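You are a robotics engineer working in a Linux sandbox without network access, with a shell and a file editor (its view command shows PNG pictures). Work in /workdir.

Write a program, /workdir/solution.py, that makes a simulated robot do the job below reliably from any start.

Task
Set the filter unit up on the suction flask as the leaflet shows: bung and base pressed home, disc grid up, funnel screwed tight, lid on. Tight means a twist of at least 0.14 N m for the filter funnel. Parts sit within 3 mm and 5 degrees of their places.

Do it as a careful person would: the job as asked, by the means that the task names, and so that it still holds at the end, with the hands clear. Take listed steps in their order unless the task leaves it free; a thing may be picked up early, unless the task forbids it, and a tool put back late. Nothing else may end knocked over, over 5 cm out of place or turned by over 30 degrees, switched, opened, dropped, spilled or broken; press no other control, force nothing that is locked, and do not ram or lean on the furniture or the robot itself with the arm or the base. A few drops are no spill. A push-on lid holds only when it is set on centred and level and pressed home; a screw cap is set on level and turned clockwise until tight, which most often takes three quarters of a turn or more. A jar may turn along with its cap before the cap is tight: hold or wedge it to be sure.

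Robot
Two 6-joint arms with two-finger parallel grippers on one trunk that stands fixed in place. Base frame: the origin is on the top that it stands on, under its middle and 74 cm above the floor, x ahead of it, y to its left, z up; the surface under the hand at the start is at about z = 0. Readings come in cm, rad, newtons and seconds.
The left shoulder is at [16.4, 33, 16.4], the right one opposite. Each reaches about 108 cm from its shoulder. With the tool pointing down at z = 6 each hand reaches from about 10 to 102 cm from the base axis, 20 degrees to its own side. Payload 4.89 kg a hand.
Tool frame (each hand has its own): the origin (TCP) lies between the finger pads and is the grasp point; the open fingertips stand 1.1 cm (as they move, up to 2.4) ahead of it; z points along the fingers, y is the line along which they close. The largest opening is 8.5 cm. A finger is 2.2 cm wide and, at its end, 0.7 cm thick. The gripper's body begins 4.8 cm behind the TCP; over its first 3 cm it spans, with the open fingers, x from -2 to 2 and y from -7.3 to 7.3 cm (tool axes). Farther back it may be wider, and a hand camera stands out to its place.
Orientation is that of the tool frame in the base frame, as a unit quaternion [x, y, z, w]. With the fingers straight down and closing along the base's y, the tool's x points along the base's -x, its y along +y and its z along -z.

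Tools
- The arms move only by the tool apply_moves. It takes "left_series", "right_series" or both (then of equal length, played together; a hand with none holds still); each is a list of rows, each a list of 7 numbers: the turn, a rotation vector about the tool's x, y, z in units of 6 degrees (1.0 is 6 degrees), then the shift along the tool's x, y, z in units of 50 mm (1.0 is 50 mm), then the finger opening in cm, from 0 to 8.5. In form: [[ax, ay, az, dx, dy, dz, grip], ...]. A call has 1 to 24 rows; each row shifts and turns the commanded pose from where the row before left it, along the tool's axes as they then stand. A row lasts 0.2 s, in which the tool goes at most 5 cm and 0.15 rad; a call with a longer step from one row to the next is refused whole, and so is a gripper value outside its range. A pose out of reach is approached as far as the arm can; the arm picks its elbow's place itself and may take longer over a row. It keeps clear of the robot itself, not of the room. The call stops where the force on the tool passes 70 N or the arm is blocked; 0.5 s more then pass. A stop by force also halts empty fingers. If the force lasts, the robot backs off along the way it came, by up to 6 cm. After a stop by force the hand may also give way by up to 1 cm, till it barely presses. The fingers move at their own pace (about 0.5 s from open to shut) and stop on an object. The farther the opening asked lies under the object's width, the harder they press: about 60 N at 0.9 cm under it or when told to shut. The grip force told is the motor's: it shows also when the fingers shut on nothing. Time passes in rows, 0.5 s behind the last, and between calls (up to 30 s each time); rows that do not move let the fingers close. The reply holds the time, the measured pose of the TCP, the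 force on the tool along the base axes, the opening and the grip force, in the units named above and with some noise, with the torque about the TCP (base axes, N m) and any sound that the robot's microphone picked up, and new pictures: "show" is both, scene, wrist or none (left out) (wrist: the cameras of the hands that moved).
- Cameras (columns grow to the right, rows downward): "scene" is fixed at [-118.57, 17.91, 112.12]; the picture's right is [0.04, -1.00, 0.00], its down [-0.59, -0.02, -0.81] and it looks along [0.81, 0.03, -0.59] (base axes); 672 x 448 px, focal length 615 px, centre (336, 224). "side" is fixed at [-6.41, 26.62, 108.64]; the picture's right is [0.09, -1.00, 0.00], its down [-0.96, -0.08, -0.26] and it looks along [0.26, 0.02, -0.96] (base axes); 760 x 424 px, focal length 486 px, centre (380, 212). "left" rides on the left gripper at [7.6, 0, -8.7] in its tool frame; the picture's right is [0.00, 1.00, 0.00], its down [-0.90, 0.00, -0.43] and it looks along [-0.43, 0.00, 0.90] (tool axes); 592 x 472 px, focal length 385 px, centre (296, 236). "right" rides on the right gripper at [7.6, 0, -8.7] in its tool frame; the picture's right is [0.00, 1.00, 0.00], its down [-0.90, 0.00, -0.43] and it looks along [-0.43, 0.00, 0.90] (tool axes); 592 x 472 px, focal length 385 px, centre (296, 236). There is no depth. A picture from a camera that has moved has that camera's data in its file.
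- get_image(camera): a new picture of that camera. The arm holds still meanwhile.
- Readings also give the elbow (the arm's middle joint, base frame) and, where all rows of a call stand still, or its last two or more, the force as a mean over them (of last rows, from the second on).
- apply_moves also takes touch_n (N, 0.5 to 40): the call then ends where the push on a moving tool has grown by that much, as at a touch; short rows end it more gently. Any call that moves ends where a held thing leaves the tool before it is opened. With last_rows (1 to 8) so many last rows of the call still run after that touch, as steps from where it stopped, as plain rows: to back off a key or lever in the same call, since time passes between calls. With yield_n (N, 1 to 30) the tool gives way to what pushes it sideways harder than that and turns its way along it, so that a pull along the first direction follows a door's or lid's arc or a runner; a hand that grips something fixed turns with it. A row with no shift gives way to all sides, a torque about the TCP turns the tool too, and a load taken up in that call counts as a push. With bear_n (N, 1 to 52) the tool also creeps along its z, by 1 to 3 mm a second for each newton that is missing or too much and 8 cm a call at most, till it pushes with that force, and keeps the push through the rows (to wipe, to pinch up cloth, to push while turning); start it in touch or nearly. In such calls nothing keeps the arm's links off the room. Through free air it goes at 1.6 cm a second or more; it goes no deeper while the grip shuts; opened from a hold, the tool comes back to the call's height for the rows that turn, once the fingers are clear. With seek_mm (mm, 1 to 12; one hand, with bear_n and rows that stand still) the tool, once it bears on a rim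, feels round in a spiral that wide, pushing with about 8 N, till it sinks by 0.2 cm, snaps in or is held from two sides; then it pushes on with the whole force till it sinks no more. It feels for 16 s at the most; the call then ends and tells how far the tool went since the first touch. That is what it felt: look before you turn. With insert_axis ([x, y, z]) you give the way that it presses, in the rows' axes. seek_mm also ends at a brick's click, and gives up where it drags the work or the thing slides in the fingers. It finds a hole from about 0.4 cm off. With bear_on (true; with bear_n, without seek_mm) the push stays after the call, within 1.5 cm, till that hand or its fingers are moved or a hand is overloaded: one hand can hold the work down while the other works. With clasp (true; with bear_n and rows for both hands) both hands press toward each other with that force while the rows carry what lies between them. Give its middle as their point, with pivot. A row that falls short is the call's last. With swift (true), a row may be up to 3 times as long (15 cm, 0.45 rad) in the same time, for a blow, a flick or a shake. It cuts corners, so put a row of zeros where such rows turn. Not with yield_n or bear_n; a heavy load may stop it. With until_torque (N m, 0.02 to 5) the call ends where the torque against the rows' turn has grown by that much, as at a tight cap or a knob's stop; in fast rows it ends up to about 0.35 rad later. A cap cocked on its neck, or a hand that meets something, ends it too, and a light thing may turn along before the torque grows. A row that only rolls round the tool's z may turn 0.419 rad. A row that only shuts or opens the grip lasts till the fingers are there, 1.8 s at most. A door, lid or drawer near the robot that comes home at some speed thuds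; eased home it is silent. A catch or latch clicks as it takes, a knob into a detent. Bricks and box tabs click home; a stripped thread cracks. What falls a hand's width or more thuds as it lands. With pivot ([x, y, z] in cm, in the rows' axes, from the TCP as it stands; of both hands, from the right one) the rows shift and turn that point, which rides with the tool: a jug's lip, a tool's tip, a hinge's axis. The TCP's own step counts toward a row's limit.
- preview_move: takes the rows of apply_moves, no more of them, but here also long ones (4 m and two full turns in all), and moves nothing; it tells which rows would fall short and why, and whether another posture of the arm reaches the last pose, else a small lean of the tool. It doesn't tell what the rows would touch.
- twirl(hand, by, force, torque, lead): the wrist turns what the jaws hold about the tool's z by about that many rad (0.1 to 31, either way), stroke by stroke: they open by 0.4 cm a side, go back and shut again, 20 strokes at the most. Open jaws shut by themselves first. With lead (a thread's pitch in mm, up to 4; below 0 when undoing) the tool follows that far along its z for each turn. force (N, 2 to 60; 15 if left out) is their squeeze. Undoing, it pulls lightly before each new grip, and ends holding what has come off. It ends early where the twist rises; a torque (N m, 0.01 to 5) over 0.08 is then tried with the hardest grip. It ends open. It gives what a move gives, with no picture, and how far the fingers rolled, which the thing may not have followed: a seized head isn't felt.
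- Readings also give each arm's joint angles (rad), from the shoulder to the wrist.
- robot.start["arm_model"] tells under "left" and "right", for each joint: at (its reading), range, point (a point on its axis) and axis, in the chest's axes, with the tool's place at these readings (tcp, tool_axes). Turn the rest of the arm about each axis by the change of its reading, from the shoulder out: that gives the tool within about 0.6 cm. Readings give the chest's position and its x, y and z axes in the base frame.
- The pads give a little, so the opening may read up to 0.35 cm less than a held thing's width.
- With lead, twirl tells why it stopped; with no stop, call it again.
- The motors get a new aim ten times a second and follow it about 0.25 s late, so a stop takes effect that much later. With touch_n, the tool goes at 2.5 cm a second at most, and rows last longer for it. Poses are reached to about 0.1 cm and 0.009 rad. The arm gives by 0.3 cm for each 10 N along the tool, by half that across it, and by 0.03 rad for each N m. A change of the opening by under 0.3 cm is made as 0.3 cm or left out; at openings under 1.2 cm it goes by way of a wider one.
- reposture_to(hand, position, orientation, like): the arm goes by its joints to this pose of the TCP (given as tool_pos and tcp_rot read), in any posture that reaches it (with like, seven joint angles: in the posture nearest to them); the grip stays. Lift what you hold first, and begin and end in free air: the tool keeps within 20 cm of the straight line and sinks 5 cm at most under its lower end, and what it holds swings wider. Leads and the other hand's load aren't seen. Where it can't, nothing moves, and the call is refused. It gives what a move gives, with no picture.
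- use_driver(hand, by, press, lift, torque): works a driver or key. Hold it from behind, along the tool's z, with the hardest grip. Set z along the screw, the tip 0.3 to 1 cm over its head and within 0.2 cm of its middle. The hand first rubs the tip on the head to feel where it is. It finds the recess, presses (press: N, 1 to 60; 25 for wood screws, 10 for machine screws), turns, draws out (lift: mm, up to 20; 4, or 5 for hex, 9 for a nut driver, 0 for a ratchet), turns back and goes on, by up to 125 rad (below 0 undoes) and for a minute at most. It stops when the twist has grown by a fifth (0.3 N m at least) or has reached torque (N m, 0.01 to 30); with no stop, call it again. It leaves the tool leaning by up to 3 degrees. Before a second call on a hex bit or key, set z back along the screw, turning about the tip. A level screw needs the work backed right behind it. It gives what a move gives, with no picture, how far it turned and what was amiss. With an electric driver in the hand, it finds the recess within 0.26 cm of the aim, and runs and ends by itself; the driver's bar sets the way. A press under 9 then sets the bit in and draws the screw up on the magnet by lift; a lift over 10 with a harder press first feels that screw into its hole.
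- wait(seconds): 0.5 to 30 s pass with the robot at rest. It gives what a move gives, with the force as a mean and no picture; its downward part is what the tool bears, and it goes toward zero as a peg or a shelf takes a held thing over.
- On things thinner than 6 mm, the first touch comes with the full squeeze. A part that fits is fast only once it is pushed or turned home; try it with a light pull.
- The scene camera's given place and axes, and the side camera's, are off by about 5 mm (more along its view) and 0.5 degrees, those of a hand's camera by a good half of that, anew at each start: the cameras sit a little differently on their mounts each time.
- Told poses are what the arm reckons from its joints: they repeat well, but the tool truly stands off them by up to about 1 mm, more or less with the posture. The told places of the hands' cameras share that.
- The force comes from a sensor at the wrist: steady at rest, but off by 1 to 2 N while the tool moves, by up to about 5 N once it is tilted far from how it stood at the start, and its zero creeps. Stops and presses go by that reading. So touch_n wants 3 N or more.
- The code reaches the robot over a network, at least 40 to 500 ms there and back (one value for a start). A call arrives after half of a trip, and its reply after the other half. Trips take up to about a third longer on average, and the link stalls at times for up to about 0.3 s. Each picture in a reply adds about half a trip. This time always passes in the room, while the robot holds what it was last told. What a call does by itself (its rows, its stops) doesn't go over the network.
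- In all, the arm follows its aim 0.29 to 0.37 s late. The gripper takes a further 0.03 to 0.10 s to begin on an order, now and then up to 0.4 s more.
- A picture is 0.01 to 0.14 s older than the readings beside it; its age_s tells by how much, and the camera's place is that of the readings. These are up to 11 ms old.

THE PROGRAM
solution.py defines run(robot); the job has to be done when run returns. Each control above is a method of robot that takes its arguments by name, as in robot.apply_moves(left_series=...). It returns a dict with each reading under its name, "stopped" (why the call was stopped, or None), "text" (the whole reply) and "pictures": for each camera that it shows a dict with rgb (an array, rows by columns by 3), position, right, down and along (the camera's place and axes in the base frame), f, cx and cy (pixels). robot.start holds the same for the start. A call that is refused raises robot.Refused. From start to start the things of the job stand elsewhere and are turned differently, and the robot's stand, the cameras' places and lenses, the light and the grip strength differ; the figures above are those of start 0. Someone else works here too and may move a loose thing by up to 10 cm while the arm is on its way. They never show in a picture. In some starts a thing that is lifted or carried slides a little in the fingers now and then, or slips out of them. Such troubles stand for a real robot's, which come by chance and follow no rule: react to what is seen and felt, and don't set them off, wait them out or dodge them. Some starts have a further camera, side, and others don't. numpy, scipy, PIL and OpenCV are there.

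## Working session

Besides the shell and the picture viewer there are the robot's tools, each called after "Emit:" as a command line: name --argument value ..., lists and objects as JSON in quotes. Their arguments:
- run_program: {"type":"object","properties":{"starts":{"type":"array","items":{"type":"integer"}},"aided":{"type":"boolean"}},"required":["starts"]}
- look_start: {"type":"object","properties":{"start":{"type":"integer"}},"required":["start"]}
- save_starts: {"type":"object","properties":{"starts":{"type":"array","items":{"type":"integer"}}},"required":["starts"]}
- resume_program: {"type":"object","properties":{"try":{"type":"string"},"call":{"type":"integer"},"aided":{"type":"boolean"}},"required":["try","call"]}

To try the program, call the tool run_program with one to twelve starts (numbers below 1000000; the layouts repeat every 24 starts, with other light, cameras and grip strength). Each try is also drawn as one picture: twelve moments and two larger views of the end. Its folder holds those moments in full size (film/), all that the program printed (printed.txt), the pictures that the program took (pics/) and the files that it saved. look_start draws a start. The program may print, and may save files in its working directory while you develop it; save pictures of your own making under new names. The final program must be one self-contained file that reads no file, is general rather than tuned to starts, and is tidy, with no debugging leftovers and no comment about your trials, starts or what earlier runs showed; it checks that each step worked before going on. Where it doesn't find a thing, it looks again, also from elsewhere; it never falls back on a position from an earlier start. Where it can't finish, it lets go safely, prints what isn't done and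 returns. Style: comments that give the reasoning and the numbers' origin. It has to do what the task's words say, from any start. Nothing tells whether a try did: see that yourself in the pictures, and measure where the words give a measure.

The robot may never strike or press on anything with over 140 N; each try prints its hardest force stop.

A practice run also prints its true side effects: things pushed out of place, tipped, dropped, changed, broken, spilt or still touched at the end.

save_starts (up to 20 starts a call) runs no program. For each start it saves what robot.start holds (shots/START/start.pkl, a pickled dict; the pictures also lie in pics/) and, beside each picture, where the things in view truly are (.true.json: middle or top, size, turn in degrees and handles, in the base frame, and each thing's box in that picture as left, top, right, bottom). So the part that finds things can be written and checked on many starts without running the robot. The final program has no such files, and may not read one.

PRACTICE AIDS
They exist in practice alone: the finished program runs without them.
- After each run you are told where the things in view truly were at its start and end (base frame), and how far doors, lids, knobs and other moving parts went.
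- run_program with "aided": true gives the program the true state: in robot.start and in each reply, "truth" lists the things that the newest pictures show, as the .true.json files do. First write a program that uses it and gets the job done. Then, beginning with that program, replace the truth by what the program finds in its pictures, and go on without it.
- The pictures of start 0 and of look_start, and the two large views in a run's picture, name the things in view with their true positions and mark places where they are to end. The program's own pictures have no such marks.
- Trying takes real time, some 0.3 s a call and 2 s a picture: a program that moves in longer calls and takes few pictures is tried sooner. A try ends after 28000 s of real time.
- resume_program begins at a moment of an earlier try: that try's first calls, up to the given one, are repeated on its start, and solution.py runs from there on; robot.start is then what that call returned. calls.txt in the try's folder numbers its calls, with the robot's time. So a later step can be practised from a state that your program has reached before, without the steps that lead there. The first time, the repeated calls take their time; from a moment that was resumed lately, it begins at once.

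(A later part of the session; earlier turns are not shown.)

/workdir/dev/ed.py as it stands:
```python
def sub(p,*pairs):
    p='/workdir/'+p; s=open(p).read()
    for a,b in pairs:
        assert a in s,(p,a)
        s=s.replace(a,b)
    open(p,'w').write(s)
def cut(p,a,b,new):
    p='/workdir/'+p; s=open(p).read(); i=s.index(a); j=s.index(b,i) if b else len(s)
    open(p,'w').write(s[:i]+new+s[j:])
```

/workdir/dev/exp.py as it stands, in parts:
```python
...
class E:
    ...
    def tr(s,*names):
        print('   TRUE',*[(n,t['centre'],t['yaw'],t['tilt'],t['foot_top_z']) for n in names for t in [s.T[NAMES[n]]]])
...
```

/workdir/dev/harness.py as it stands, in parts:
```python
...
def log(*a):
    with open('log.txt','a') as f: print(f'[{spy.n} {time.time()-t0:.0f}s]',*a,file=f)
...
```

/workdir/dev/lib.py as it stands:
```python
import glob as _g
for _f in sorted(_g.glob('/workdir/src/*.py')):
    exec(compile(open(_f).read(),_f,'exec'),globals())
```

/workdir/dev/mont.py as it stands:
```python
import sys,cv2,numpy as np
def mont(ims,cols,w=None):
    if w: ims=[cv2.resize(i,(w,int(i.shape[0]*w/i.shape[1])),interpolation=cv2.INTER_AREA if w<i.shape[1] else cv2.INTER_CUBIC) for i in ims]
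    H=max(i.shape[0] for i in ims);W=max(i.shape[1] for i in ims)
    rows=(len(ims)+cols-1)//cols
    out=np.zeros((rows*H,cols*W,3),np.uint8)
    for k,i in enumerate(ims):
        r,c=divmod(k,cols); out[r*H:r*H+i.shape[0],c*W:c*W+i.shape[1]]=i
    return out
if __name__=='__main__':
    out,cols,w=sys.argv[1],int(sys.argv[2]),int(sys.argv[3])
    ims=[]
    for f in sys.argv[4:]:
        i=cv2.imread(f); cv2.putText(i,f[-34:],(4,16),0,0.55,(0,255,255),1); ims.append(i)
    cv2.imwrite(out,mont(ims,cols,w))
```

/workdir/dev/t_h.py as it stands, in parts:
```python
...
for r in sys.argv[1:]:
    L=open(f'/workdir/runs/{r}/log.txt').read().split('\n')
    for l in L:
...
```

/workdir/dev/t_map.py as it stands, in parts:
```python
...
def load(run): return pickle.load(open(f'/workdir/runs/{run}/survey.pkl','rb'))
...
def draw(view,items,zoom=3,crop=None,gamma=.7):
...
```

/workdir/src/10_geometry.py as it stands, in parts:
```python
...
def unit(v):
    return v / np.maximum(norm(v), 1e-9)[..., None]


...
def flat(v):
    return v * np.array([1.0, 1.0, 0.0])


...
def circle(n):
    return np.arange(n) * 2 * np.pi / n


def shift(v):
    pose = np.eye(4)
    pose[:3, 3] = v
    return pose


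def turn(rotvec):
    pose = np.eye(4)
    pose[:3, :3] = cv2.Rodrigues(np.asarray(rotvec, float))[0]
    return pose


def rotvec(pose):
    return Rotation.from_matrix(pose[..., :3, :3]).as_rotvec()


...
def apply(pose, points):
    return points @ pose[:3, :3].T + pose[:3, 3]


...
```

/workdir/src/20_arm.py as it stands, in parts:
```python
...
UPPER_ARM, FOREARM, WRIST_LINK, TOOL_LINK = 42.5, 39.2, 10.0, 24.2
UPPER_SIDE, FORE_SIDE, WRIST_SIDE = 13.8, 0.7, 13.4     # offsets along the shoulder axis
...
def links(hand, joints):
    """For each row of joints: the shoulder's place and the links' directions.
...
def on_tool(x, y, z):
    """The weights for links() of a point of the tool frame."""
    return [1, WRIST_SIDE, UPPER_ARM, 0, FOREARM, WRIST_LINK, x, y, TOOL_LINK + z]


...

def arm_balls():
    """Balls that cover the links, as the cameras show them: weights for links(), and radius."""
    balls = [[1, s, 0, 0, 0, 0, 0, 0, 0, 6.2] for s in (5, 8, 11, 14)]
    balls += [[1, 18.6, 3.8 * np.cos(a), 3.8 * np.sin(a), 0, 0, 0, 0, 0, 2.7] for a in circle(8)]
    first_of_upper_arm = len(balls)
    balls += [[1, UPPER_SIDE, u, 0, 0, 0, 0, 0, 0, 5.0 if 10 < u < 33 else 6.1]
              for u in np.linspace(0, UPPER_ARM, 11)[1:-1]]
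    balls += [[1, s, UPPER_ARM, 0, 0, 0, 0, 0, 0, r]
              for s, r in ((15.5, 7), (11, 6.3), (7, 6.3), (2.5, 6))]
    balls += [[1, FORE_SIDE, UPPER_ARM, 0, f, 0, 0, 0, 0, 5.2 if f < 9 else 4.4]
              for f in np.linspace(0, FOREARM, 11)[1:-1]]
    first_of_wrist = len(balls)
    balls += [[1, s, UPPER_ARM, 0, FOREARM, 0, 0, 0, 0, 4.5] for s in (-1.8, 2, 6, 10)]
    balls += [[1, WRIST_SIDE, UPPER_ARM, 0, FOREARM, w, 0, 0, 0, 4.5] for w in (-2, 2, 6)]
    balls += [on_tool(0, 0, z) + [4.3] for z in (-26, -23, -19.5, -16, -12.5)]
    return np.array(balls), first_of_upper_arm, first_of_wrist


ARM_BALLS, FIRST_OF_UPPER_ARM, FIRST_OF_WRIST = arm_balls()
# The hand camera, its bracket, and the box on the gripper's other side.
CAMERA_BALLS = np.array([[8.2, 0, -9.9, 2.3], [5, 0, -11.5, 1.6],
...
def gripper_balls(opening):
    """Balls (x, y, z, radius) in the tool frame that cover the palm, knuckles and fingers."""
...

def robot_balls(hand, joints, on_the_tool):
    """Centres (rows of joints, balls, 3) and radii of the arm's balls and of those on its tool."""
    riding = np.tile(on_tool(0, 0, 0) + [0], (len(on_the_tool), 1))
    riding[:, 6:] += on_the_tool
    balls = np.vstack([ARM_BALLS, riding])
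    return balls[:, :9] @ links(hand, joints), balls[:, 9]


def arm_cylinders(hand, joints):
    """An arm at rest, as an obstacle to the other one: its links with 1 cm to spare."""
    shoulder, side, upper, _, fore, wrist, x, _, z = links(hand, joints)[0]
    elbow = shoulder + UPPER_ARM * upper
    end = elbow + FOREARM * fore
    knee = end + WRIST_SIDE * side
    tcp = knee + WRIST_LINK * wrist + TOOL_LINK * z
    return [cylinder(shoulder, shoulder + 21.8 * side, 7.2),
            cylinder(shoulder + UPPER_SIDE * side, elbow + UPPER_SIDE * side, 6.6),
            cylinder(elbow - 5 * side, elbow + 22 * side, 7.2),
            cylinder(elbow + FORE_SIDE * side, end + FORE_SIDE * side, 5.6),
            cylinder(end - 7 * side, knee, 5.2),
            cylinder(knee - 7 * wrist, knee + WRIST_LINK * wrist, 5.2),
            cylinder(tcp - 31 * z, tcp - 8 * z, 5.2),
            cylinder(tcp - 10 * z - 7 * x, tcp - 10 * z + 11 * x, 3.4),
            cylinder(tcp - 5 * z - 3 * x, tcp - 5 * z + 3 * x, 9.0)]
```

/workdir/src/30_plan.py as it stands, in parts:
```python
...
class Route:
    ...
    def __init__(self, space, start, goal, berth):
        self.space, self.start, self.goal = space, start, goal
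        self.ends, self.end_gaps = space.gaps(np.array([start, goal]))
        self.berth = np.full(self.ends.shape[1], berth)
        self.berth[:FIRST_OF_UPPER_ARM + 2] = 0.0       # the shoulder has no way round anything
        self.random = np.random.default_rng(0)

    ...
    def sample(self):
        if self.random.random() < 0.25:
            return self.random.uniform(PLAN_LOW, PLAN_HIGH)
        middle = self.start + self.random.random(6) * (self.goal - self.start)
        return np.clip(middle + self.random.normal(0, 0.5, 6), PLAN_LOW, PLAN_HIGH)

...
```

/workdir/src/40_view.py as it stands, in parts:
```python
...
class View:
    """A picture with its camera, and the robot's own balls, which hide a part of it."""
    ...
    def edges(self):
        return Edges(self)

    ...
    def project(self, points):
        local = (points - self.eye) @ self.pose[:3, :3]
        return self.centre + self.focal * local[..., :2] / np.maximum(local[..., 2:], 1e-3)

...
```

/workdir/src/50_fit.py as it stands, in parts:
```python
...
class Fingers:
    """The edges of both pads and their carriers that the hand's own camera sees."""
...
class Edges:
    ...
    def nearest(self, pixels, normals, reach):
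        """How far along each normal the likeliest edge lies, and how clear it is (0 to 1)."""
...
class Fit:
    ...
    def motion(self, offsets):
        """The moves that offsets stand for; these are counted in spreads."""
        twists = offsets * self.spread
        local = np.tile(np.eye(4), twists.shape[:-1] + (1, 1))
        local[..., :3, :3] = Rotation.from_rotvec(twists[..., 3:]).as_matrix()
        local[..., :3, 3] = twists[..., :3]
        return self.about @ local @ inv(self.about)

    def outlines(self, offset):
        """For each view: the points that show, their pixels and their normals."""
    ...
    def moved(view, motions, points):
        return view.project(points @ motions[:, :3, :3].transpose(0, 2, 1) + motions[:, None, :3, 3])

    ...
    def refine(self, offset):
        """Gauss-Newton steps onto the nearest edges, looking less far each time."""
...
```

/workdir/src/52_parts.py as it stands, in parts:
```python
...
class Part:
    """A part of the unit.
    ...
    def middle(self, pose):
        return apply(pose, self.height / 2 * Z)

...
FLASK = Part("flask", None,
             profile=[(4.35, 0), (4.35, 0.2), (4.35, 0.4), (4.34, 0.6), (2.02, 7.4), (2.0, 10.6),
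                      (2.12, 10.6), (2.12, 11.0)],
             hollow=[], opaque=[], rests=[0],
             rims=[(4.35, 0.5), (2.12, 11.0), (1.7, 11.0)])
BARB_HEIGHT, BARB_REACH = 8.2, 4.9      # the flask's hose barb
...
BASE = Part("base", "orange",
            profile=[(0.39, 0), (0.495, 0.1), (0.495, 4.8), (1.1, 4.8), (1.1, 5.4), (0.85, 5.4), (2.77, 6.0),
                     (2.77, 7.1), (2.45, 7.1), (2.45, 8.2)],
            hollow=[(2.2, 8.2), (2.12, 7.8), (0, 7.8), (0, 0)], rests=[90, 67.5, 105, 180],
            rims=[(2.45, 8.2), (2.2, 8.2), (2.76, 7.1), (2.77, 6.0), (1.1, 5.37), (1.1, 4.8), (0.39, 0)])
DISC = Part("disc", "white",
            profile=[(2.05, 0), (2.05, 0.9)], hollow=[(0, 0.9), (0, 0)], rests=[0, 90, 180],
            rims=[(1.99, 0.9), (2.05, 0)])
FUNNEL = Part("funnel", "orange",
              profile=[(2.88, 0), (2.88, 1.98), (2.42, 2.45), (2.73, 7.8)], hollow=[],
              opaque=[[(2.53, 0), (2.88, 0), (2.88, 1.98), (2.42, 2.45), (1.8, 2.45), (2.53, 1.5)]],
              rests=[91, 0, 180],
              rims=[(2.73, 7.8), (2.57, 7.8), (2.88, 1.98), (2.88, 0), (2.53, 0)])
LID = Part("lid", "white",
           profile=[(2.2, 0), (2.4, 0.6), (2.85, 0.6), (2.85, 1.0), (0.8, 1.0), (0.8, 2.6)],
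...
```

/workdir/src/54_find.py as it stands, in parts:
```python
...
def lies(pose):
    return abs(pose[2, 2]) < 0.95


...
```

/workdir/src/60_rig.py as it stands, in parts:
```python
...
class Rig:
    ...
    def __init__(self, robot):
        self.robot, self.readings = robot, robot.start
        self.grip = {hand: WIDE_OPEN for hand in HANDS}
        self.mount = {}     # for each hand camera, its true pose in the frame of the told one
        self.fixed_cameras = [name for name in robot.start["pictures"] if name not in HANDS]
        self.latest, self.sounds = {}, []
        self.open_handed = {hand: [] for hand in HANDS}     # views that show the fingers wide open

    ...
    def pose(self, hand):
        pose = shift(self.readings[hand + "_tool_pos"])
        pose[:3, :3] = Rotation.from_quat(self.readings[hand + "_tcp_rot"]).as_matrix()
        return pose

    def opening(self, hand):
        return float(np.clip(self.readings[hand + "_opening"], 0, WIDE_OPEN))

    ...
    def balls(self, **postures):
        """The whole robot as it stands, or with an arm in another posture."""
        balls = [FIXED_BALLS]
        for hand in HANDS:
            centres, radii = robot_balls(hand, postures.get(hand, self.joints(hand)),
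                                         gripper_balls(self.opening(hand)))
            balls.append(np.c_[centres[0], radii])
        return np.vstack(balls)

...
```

View /workdir/v/a.png

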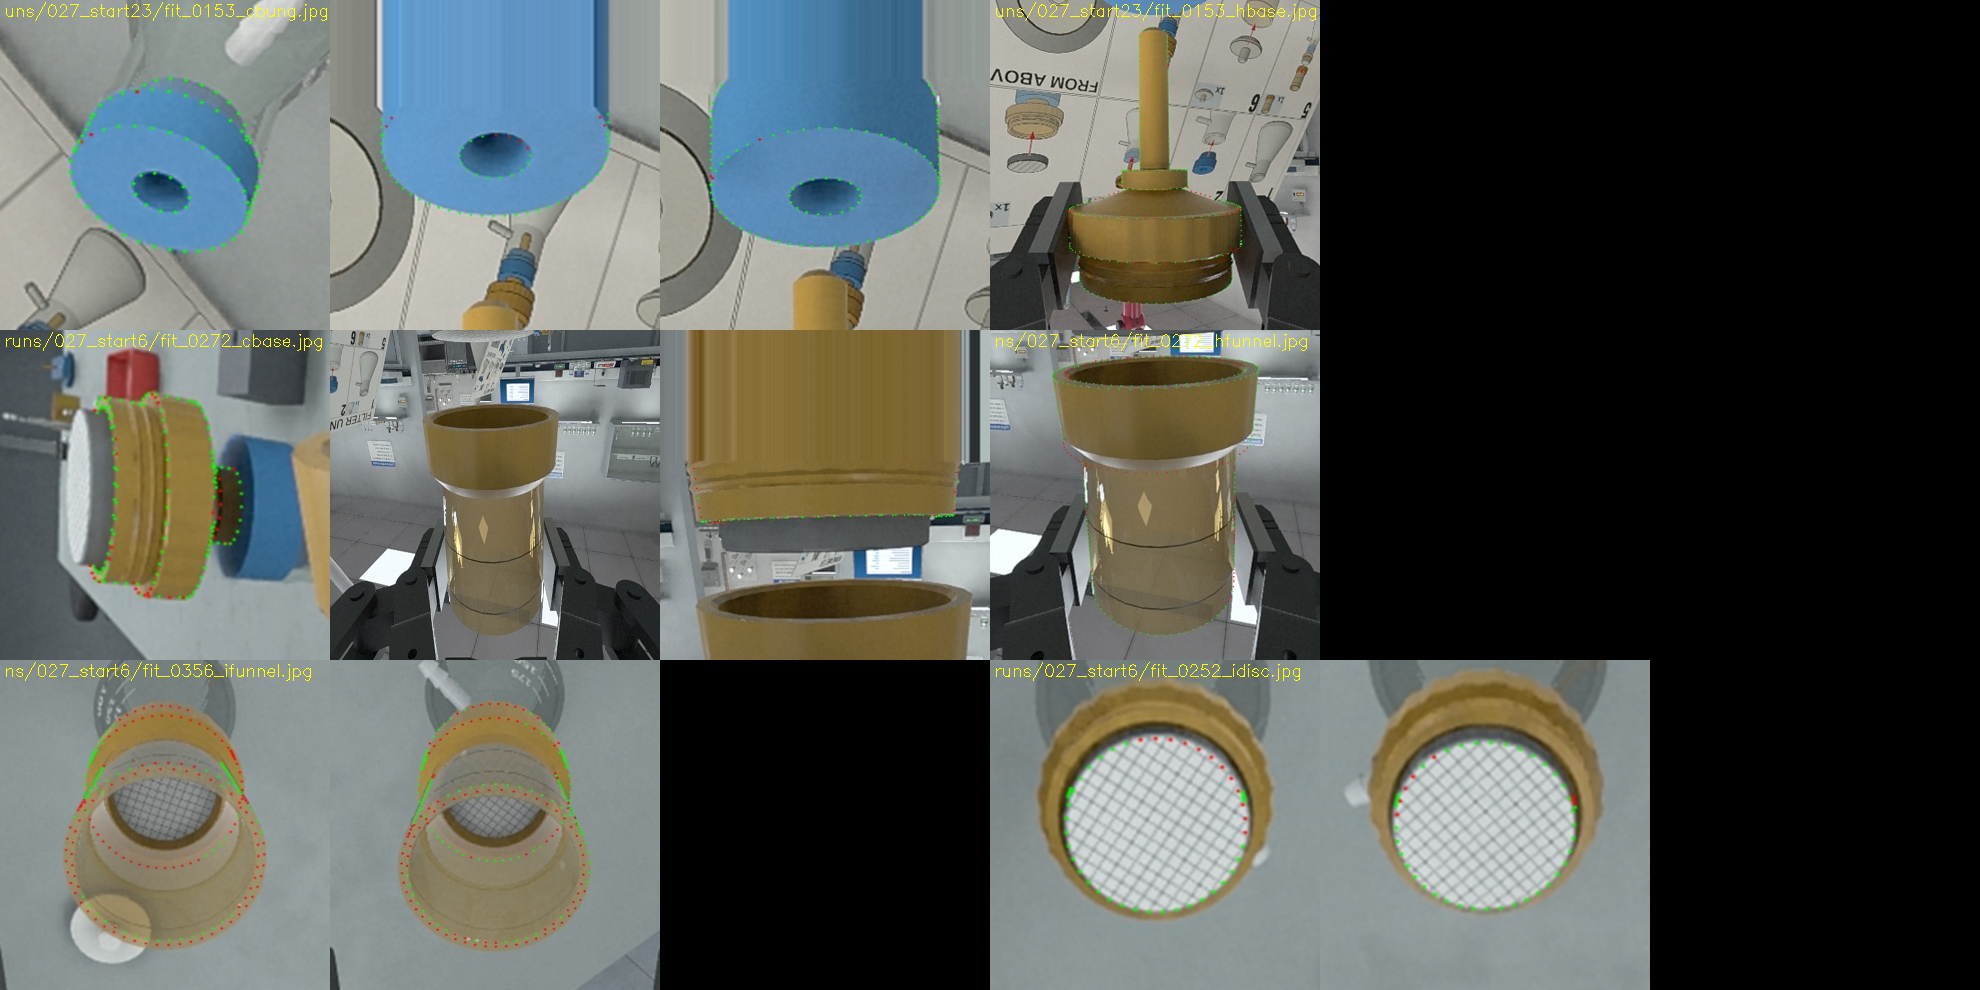

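```bash
cd /workdir/dev; cat > t_ba.py <<'E'
from t_find import *
import harness,re
def ba(r,h,withf=False):
    job=pickle.load(open(sorted(glob.glob(f'/workdir/runs/{r}/ck_*.pkl'))[0],'rb'))
    if not hasattr(job.rig,'open_handed'): return
    V=job.rig.open_handed[h]; M=job.rig.mount[h]
    mean=View(h,np.mean([v.rgb for v in V],0),CAMERA,V[0].focal,V[0].centre,np.zeros((0,4))); mean.pose=CAMERA@M
    fits=[Fit(Fingers(8.5),np.eye(4),np.eye(4),[.02,.02,.03,.001,.001,.001],[mean],samples=3)]; tr=[None]; parts=[None]
    for l in open(f'/workdir/runs/{r}/log.txt'):
        m=re.match(r'\[(\d+) \d+s\] (confirm|inspect) (\w+).*TRUE \[(.*?)\] y(\S+) t(\S+)',l)
        if not m: continue
        n,k=int(m[1]),m[3]; c=np.array([float(x) for x in m[4].replace(',',' ').split()]); part=[p for p in PARTS if p.name==k][0]
        P,W=pickle.load(open(f'/workdir/runs/{r}/fit_{n:04d}_{m[2][0]}{k}.pkl','rb'))
        if len(W)<2 or W[0].name!=h or part is FLASK: continue
        P=shift((c-part.middle(P))*Z)@P
        f=Fit(part.solid,P,shift(c),[.2,.2,.08,.01,.01,.03*lies(P)],W); fits.append(f); tr.append(c); parts.append(part)
    if len(fits)<3: return
    sp=np.array([.3]*3+[.3*DEG]*3+[.01*withf]); x=np.r_[np.r_[M[:3,3],rotvec(M)]/sp[:6],0]; f0=mean.focal
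    def mount(x): return shift(x[:3]*sp[:3])@turn(x[3:6]*sp[3:6])
    def rep(tag):
        E=np.array([p.middle(f.motion(f.offset)@f.guess)-c for f,c,p in zip(fits,tr,parts) if p])
        print(r,h,tag,'mount',x*sp*[1,1,1,57,57,57,100],'sup %.3f fingers %.2f'%(np.mean([f.refine(f.offset)[0] for f in fits[1:]]),fits[0].refine(fits[0].offset)[0]),'err',E.mean(0),E.std(0),len(E))
    rep('before')
    for reach in 3,3,2.5,2,1.5,1.2,1,1:
        N=7+6*len(fits); A=np.eye(N); b=-np.r_[x,np.concatenate([f.offset for f in fits])]
        for i,f in enumerate(fits):
            nud=f.motion(f.offset+.01*np.eye(6))@inv(f.motion(f.offset)); idx=np.r_[0:7,7+6*i:13+6*i]
            for v,p,px,n in f.outlines(f.offset):
                cn=np.array([v.pose@inv(v.told@mount(x+.01*e)) for e in np.eye(7)[:6]])
                J=np.vstack([np.sum((f.moved(v,cn,p)-px)*n,2)/.01,np.sum((px-v.centre)*n,1)*sp[6],np.sum((f.moved(v,nud,p)-px)*n,2)/.01])
                m,c=v.edges.nearest(px,n,reach); w=c/(1+(m/(.7*reach))**2)**2/4
                A[np.ix_(idx,idx)]+=J*w@J.T; b[idx]+=J@(w*m)
        d=np.linalg.solve(A,b); x=x+d[:7]
        for i,f in enumerate(fits):
            f.offset=f.offset+d[7+6*i:13+6*i]
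            for v in f.views: v.pose=v.told@mount(x); v.focal=f0*(1+x[6]*sp[6])
    rep('after ')
for r in sys.argv[1:]:
    for h in HANDS: ba(r,h); ba(r,h,True)
E
python3 t_ba.py 027_start6 027_start23
```

```text
027_start6 left before mount [-0.02  0.34 -0.16 -0.16  0.06  0.22  0.  ] sup 0.731 fingers 0.97 err [-0.01  0.07 -0.05] [0.11 0.09 0.04] 21
027_start6 left after  mount [-0.01  0.36 -0.2  -0.36  0.02  0.29  0.  ] sup 0.754 fingers 0.98 err [ 0.01  0.07 -0.03] [0.08 0.04 0.03] 21
027_start6 left before mount [-0.02  0.34 -0.16 -0.16  0.06  0.22  0.  ] sup 0.731 fingers 0.97 err [-0.01  0.07 -0.05] [0.11 0.09 0.04] 21
027_start6 left after  mount [ 0.    0.35 -0.1  -0.43 -0.01  0.31 -0.61] sup 0.757 fingers 0.97 err [ 0.01  0.07 -0.02] [0.08 0.05 0.03] 21
027_start23 right before mount [-0.05 -0.13  0.06  0.13  0.17  0.26  0.  ] sup 0.814 fingers 0.97 err [ 0.13 -0.03 -0.02] [0.03 0.05 0.03] 18
027_start23 right after  mount [-0.06 -0.13  0.05  0.05  0.22  0.25  0.  ] sup 0.815 fingers 0.98 err [ 0.14 -0.02 -0.  ] [0.03 0.05 0.03] 18
027_start23 right before mount [-0.05 -0.13  0.06  0.13  0.17  0.26  0.  ] sup 0.814 fingers 0.97 err [ 0.13 -0.03 -0.02] [0.03 0.05 0.03] 18
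027_start23 right after  mount [-0.06 -0.13  0.06  0.05  0.22  0.25 -0.02] sup 0.815 fingers 0.98 err [ 0.14 -0.02 -0.  ] [0.03 0.05 0.03] 18
```

```bash
cd /workdir/dev
sed -i 's/\[:9\]:/[:12]:/' t_refine.py; python3 - <<'E'
from ed import *
sub('src/52_parts.py',("rims=[(2.73, 7.8), (2.57, 7.8), (2.88, 1.98), (2.88, 0), (2.53, 0)])","rims=[(2.73, 7.8), (2.57, 7.8), (2.88, 1.98), (2.88, 0), (2.53, 0), (2.88, 1.7)])"))
E
python3 t_refine.py "{FUNNEL:[0,1]}" 027_start6 027_start23; python3 - <<'E'
from t_find import *
import harness
ims=[]
for f in '027_start6/fit_0272_hfunnel','027_start23/fit_0240_hfunnel':
    P,W=pickle.load(open(f'/workdir/runs/{f}.pkl','rb')); v=W[0]; v.held=[]
    F=Fit(FUNNEL.solid,P,shift(FUNNEL.middle(P)),[.1]*3+[.02]*3,[v]); ims.append(cv2.resize(draw(v,[F],3,8),(950,950)))
cv2.imwrite('/workdir/v/a.png',mont(ims,2))
E
```

```text
funnel 37 0.5836815713883965
   [2.73 7.8 ] 2159 0.60 0.80
   [2.631 7.802] 2055 0.32 0.67
   [2.903 1.898] 1930 0.48 0.65
   [2.883 0.016] 1394 0.72 0.93
   [2.584 0.008] 438 0.79 0.90
   [2.883 1.653] 1256 0.79 0.87
   [2.87  0.    2.881 1.98 ] 869 0.87 0.95
   [2.807 1.98  2.408 2.45 ] 102 0.21 0.45
   [2.421 2.45  2.746 7.8  ] 2220 0.76 0.92
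  mean offset [0.   0.06 0.  ] sd [0.04 0.08 0.06] along ray 0.011
```

View /workdir/v/a.png

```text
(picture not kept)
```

```bash
cd /workdir/dev; python3 - <<'E'
from ed import *
cut('src/52_parts.py','FUNNEL = Part(','LID = Part(','''FUNNEL = Part("funnel", "orange",
              profile=[(2.88, 0), (2.88, 1.6), (2.4, 2.15), (2.74, 7.8)], hollow=[],
              opaque=[[(2.58, 0), (2.88, 0), (2.88, 1.6), (2.4, 2.15), (1.8, 2.15), (2.5, 1.3)]],
              rests=[91, 0, 180],
              rims=[(2.73, 7.8), (2.88, 0), (2.58, 0), (2.88, 1.6), (2.4, 2.15)])
''')
E
grep -n "LID = " ../src/52_parts.py; python3 - <<'E'
from t_find import *
import harness
for f in '027_start6/fit_0272_hfunnel','027_start23/fit_0240_hfunnel','027_start23/fit_0227_cfunnel':
    P,W=pickle.load(open(f'/workdir/runs/{f}.pkl','rb')); v=W[-1]; v.held=[]
    F=Fit(FUNNEL.solid,P,shift(FUNNEL.middle(P)),[.1]*3+[.02]*3,[v],samples=4000); print(F.support,F.offset*F.spread)
    out=unit(flat(apply(inv(F.pose),v.eye))); z=np.arange(1.2,7.6,.02); r=np.interp(z,*FUNNEL.profile.T[::-1])
    g=sample(v.edges.smooth,v.project(apply(F.pose,r[:,None]*out+z[:,None]*Z))[None])[0]
    m=g.mean(1); print(z[np.argmin(m+999*(abs(z-4.7)>.7))],z[np.argmin(m+999*(abs(z-6.6)>.7))], z[np.argmax(np.diff(g[:,2])*(z[1:]<3))])
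E
```

```text
59:LID = Part("lid", "white",
0.713534954699002 [-0.    0.01 -0.   -0.    0.    0.  ]
4.460000000000003 6.7000000000000055 1.6600000000000004
0.5682838446557701 [-0.01 -0.02  0.    0.    0.    0.  ]
4.480000000000003 6.740000000000005 2.1400000000000006
0.7486255020620437 [-0.01 -0.02  0.04  0.   -0.    0.  ]
4.420000000000003 6.680000000000005 2.120000000000001
```

```bash
cd /workdir/dev; sed -i 's/(2.88, 1.6), (2.4, 2.15)\])/(2.88, 1.6), (2.4, 2.15), (2.55, 4.45), (2.68, 6.7)])/' ../src/52_parts.py; python3 t_refine.py "{FUNNEL:[1],BUNG:[1],DISC:[3],LID:[5],FLASK:[3],BASE:[1,13]}" 027_start6 027_start23
```

```text
funnel 37 0.5955887692453021
   [2.745 7.8  ] 2182 0.69 0.83
   [2.891 0.007] 1414 0.70 0.91
   [ 2.601 -0.003] 690 0.71 0.88
   [2.898 1.642] 1967 0.70 0.79
   [2.44  2.151] 1844 0.57 0.68
   [2.587 4.461] 2120 0.52 0.72
   [2.735 6.707] 2181 0.58 0.73
   [2.879 0.    2.889 1.6  ] 713 0.90 0.96
   [2.925 1.6   2.445 2.15 ] 155 0.70 0.79
   [2.411 2.15  2.762 7.8  ] 2344 0.76 0.92
  mean offset [0.   0.07 0.01] sd [0.05 0.08 0.05] along ray 0.014
bung 32 0.8157372513659814
   [2.097 2.7  ] 1765 0.82 0.89
   [0.659 2.708] 584 0.82 0.96
   [2.094 1.301] 790 0.84 0.93
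   [1.48 0.01] 250 0.87 0.94
   [1.476 0.    1.76  1.3  ] 44 0.84 0.90
   [2.097 1.3   2.098 2.7  ] 510 0.89 0.95
  mean offset [-0.02  0.05 -0.01] sd [0.05 0.08 0.03] along ray 0.012
disc 17 0.8257531734154341
   [1.993 0.867] 996 0.95 0.99
   [ 2.041 -0.   ] 433 0.76 0.93
   [2.001 0.    1.999 0.9  ] 0 0.00 0.00
  mean offset [-0.01  0.03 -0.01] sd [0.03 0.06 0.04] along ray 0.000
lid 27 0.7632370584568071
   [2.847 0.949] 1462 0.88 0.97
   [2.838 0.605] 807 0.87 0.97
   [0.667 2.6  ] 443 0.78 0.92
   [2.188 0.006] 54 0.57 0.63
   [2.246 0.    2.4   0.6  ] 8 0.36 0.79
   [2.842 0.6   2.847 1.   ] 144 0.96 0.97
   [0.796 1.    0.787 2.6  ] 408 0.68 0.83
  mean offset [-0.01  0.04  0.02] sd [0.05 0.07 0.06] along ray -0.038
flask 21 0.5821901418904267
   [4.299 0.809] 1568 0.68 0.75
   [ 2.128 11.   ] 453 0.56 0.71
   [ 1.704 10.836] 284 0.63 0.77
   [4.384 0.6   2.058 7.4  ] 1150 0.79 0.90
   [ 2.058  7.4    2.032 10.6  ] 525 0.67 0.81
   [ 2.124 10.6    2.127 11.   ] 67 0.58 0.71
  mean offset [-0.03  0.09  0.01] sd [0.07 0.06 0.04] along ray 0.003
base 37 0.7878286143735186
   [2.445 8.2  ] 1801 0.83 0.93
   [2.197 8.207] 1463 0.78 0.92
   [2.745 7.101] 1458 0.79 0.92
   [2.765 6.002] 1203 0.81 0.93
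   [1.095 5.359] 202 0.75 0.91
   [1.057 4.796] 245 0.81 0.88
   [0.347 0.   ] 67 0.90 0.95
   [0.491 0.1   0.495 4.8  ] 789 0.94 0.96
   [1.1   4.8   1.094 5.4  ] 117 0.89 0.92
   [0.749 5.4   2.709 6.   ] 276 0.80 0.96
   [2.791 6.    2.75  7.1  ] 481 0.79 0.92
   [2.489 7.1   2.452 8.2  ] 472 0.83 0.93
  mean offset [-0.02  0.04 -0.01] sd [0.03 0.07 0.05] along ray 0.004
```

```bash
cd /workdir/dev; python3 - <<'E'
from ed import *
cut('src/52_parts.py','FUNNEL = Part(','PARTS = ','''FUNNEL = Part("funnel", "orange",
              profile=[(2.88, 0), (2.88, 1.63), (2.41, 2.15), (2.75, 7.8)], hollow=[],
              opaque=[[(2.59, 0), (2.88, 0), (2.88, 1.63), (2.41, 2.15), (1.8, 2.15), (2.5, 1.3)]],
              rests=[91, 0, 180],
              rims=[(2.74, 7.8), (2.88, 0), (2.59, 0), (2.89, 1.63), (2.43, 2.15),
                    (2.57, 4.46), (2.72, 6.7)])     # the last two are its graduation marks
LID = Part("lid", "white",
           profile=[(2.2, 0), (2.4, 0.6), (2.85, 0.6), (2.85, 0.95), (0.79, 1.0), (0.79, 2.5), (0.68, 2.6)],
           hollow=[(0, 2.6), (0, 0)], rests=[0, 142, 180],
           rims=[(2.85, 0.95), (2.84, 0.6), (0.68, 2.6), (2.2, 0)])
''')
sub('src/52_parts.py',("rims=[(1.99, 0.9), (2.05, 0)]","rims=[(1.99, 0.88), (2.04, 0)]"),
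("(1.1, 4.8), (0.39, 0)])","(1.08, 4.8), (0.37, 0)])"),("profile=[(0.39, 0), (0.495","profile=[(0.37, 0), (0.495"),
("(4.34, 0.6), (2.02, 7.4), (2.0, 10.6)","(4.35, 0.65), (2.05, 7.4), (2.02, 10.6)"),("rims=[(4.35, 0.5), (2.12, 11.0), (1.7, 11.0)]","rims=[(4.32, 0.7), (2.12, 11.0), (1.7, 10.9)]"))
cut('src/20_arm.py','def arm_balls():','# The hand camera, its bracket','''def on_links(side, upper, across=0, fore=0, wrist=0):
    """The weights for links() of a point of the arm."""
    return [1, side, upper, across, fore, wrist, 0, 0, 0]


def arm_balls(bulky):
    """Balls that cover the links: weights for links(), and radius.

    The slim ones are the arm as the cameras show it. Things are touched sooner
    than that, so the bulky ones take each link to be as thick as its housings.
    """
    balls = [on_links(s, 0) + [6.2] for s in (5, 8, 11, 14)]
    balls += [on_links(18.6, 3.8 * np.cos(a), 3.8 * np.sin(a)) + [2.7] for a in circle(8)]
    for u in np.linspace(0, UPPER_ARM, 11)[1:]:
        if bulky:
            balls += [on_links(s, u, across) + [4.2] for s in (10.6, 17.4) for across in (-2.5, 2.5)]
        else:
            balls += [on_links(UPPER_SIDE, u) + [5.0 if 10 < u < 33 else 6.1]]
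    balls += [on_links(s, UPPER_ARM) + [r] for s, r in ((15.5, 7), (11, 6.3), (7, 6.3), (2.5, 6))]
    balls += [on_links(FORE_SIDE, UPPER_ARM, fore=f) + [5.3 if bulky or f < 9 else 4.4]
              for f in np.linspace(0, FOREARM, 11)[1:-1]]
    balls += [on_links(FORE_SIDE, UPPER_ARM, fore=FOREARM - 0.5) + [6.0 if bulky else 4.4]]
    balls += [on_links(s, UPPER_ARM, fore=FOREARM) + [4.5] for s in (-1.8, 2, 6, 10)]
    balls += [on_links(WRIST_SIDE, UPPER_ARM, fore=FOREARM, wrist=w) + [4.8 if bulky else 4.5]
              for w in (-2, 2, 6)]
    balls += [on_tool(0, 0, z) + [4.3] for z in (-27, -23.5, -20, -16, -12.5)]
    return np.array(balls)


ARM_BALLS, SEEN_BALLS = arm_balls(True), arm_balls(False)
FIRST_OF_WRIST = int(np.argmax(ARM_BALLS[:, 4] > FOREARM - 1))
BEYOND_SHOULDER = int(np.argmax(ARM_BALLS[:, 2] > 13))
''')
sub('src/20_arm.py',("def robot_balls(hand, joints, on_the_tool):","def robot_balls(hand, joints, on_the_tool, of_the_arm=ARM_BALLS):"),("np.vstack([ARM_BALLS, riding])","np.vstack([of_the_arm, riding])"),
("elbow + UPPER_SIDE * side, 6.6)","elbow + UPPER_SIDE * side, 8.8)"),("end + FORE_SIDE * side, 5.6)","end + FORE_SIDE * side + 5 * fore, 6.4)"))
sub('src/30_plan.py',("self.berth[:FIRST_OF_UPPER_ARM + 2] = 0.0 ","self.berth[:BEYOND_SHOULDER] = 0.0"))
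sub('src/60_rig.py',("gripper_balls(self.opening(hand)))","gripper_balls(self.opening(hand)), SEEN_BALLS)"))
E
grep -rn FIRST_OF_UPPER ../src *.py; cat t_plan.py; python3 -c "
from lib import *
print(FLASK.walls,len(ARM_BALLS),FIRST_OF_WRIST,BEYOND_SHOULDER)"
```

```text
t_l.py:8:for k in range(FIRST_OF_UPPER_ARM,len(ARM_BALLS)): print(k,c[0,k],ARM_BALLS[k,-1],round(g[0,k],2))
from t_find import *
def fake(s):
    T=truth(s); st=pickle.load(open(f'/workdir/shots/{s}/start.pkl','rb'))
    class R: start=dict(st)
    pl=Workplace(R)
    try:
        S=load(runof(s)); pl.bench=S['bench']
        for h in HANDS: R.start[h+'_joint angles']=np.insert(S['js'][-1][h],2,0); pl.rig.latest[h]=[v for v in S['views'] if v.name==h][-1]
        rec=True
        if not hasattr(pl.bench,'rays'):
            f=f'/workdir/runs/{runof(s)}/rays.pkl'
            if not os.path.exists(f):
                P=[(stereo(S['views'][k:k+3])[0],v) for k,v in enumerate(S['views']) if v in S['stations']]
                pickle.dump((np.vstack([p for p,v in P]),np.vstack([unit(p-v.eye) for p,v in P])),open(f,'wb'))
            pl.bench.points,pl.bench.rays=pickle.load(open(f,'rb'))
    except IndexError: rec=False
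    for p in PARTS: pl.note(p,true_pose(p.name,T))
    if rec and not os.environ.get('TRUE'): pl.bench.forget(pl.obstacles()); pl.bench.update()
    else: pl.bench.heights=true_heights(T); pl.bench.field=distance_field(pl.bench.heights); pl.bench.measured=lambda:pl.bench.heights
    pl.top=pl.between_things(pl.poses[FLASK][:3,3])
    return pl
def lean(h): return np.arctan2(-h.tool[0,2],-h.tool[2,2])/DEG
def one(s):
    pl=fake(s); o=f'{s:2d}'; t=time.time()
    for p in SEATS:
        P=Planner(pl,p,[]); W=P.grasps()
        o+=f' |{p.name[:2]} '+(f'{W[0].hand[0]} {lean(W[0].hold):4.0f} {W[0].cost:4.1f}{" " if (W[0].hand,W[0].hold) in P.direct else "*"}' if W else f' NONE {len(P.direct):2d}    ')
        pl.note(p,shift(flat(P.seat[:3,3])+SEATS[p].home*Z)); 
        if p in(BUNG,BASE,FUNNEL):
            hd=Hold(5.4,7.8,3.) if p is FUNNEL else Hold(1.,p.height)
            P=Planner(pl,p,[]); o+=' %2d/%2d'%tuple(len(P.ways(h,hd,pl.poses[p],3,False)) for h in HANDS)
        pl.stack.append(p)
    return o+' %.0fs'%(time.time()-t)
if __name__=='__main__':
    from multiprocessing import Pool
    cv2.setNumThreads(1)
    for p in SEATS: print(p.name,[int(round(lean(h))) for h in HOLDS[p]])
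    for o in Pool(2).imap(one,eval(sys.argv[1])): print(o)
[((4.35, 0.65), (2.05, 7.4)), ((2.05, 7.4), (2.02, 10.6)), ((2.12, 10.6), (2.12, 11.0))] 78 65 24
```

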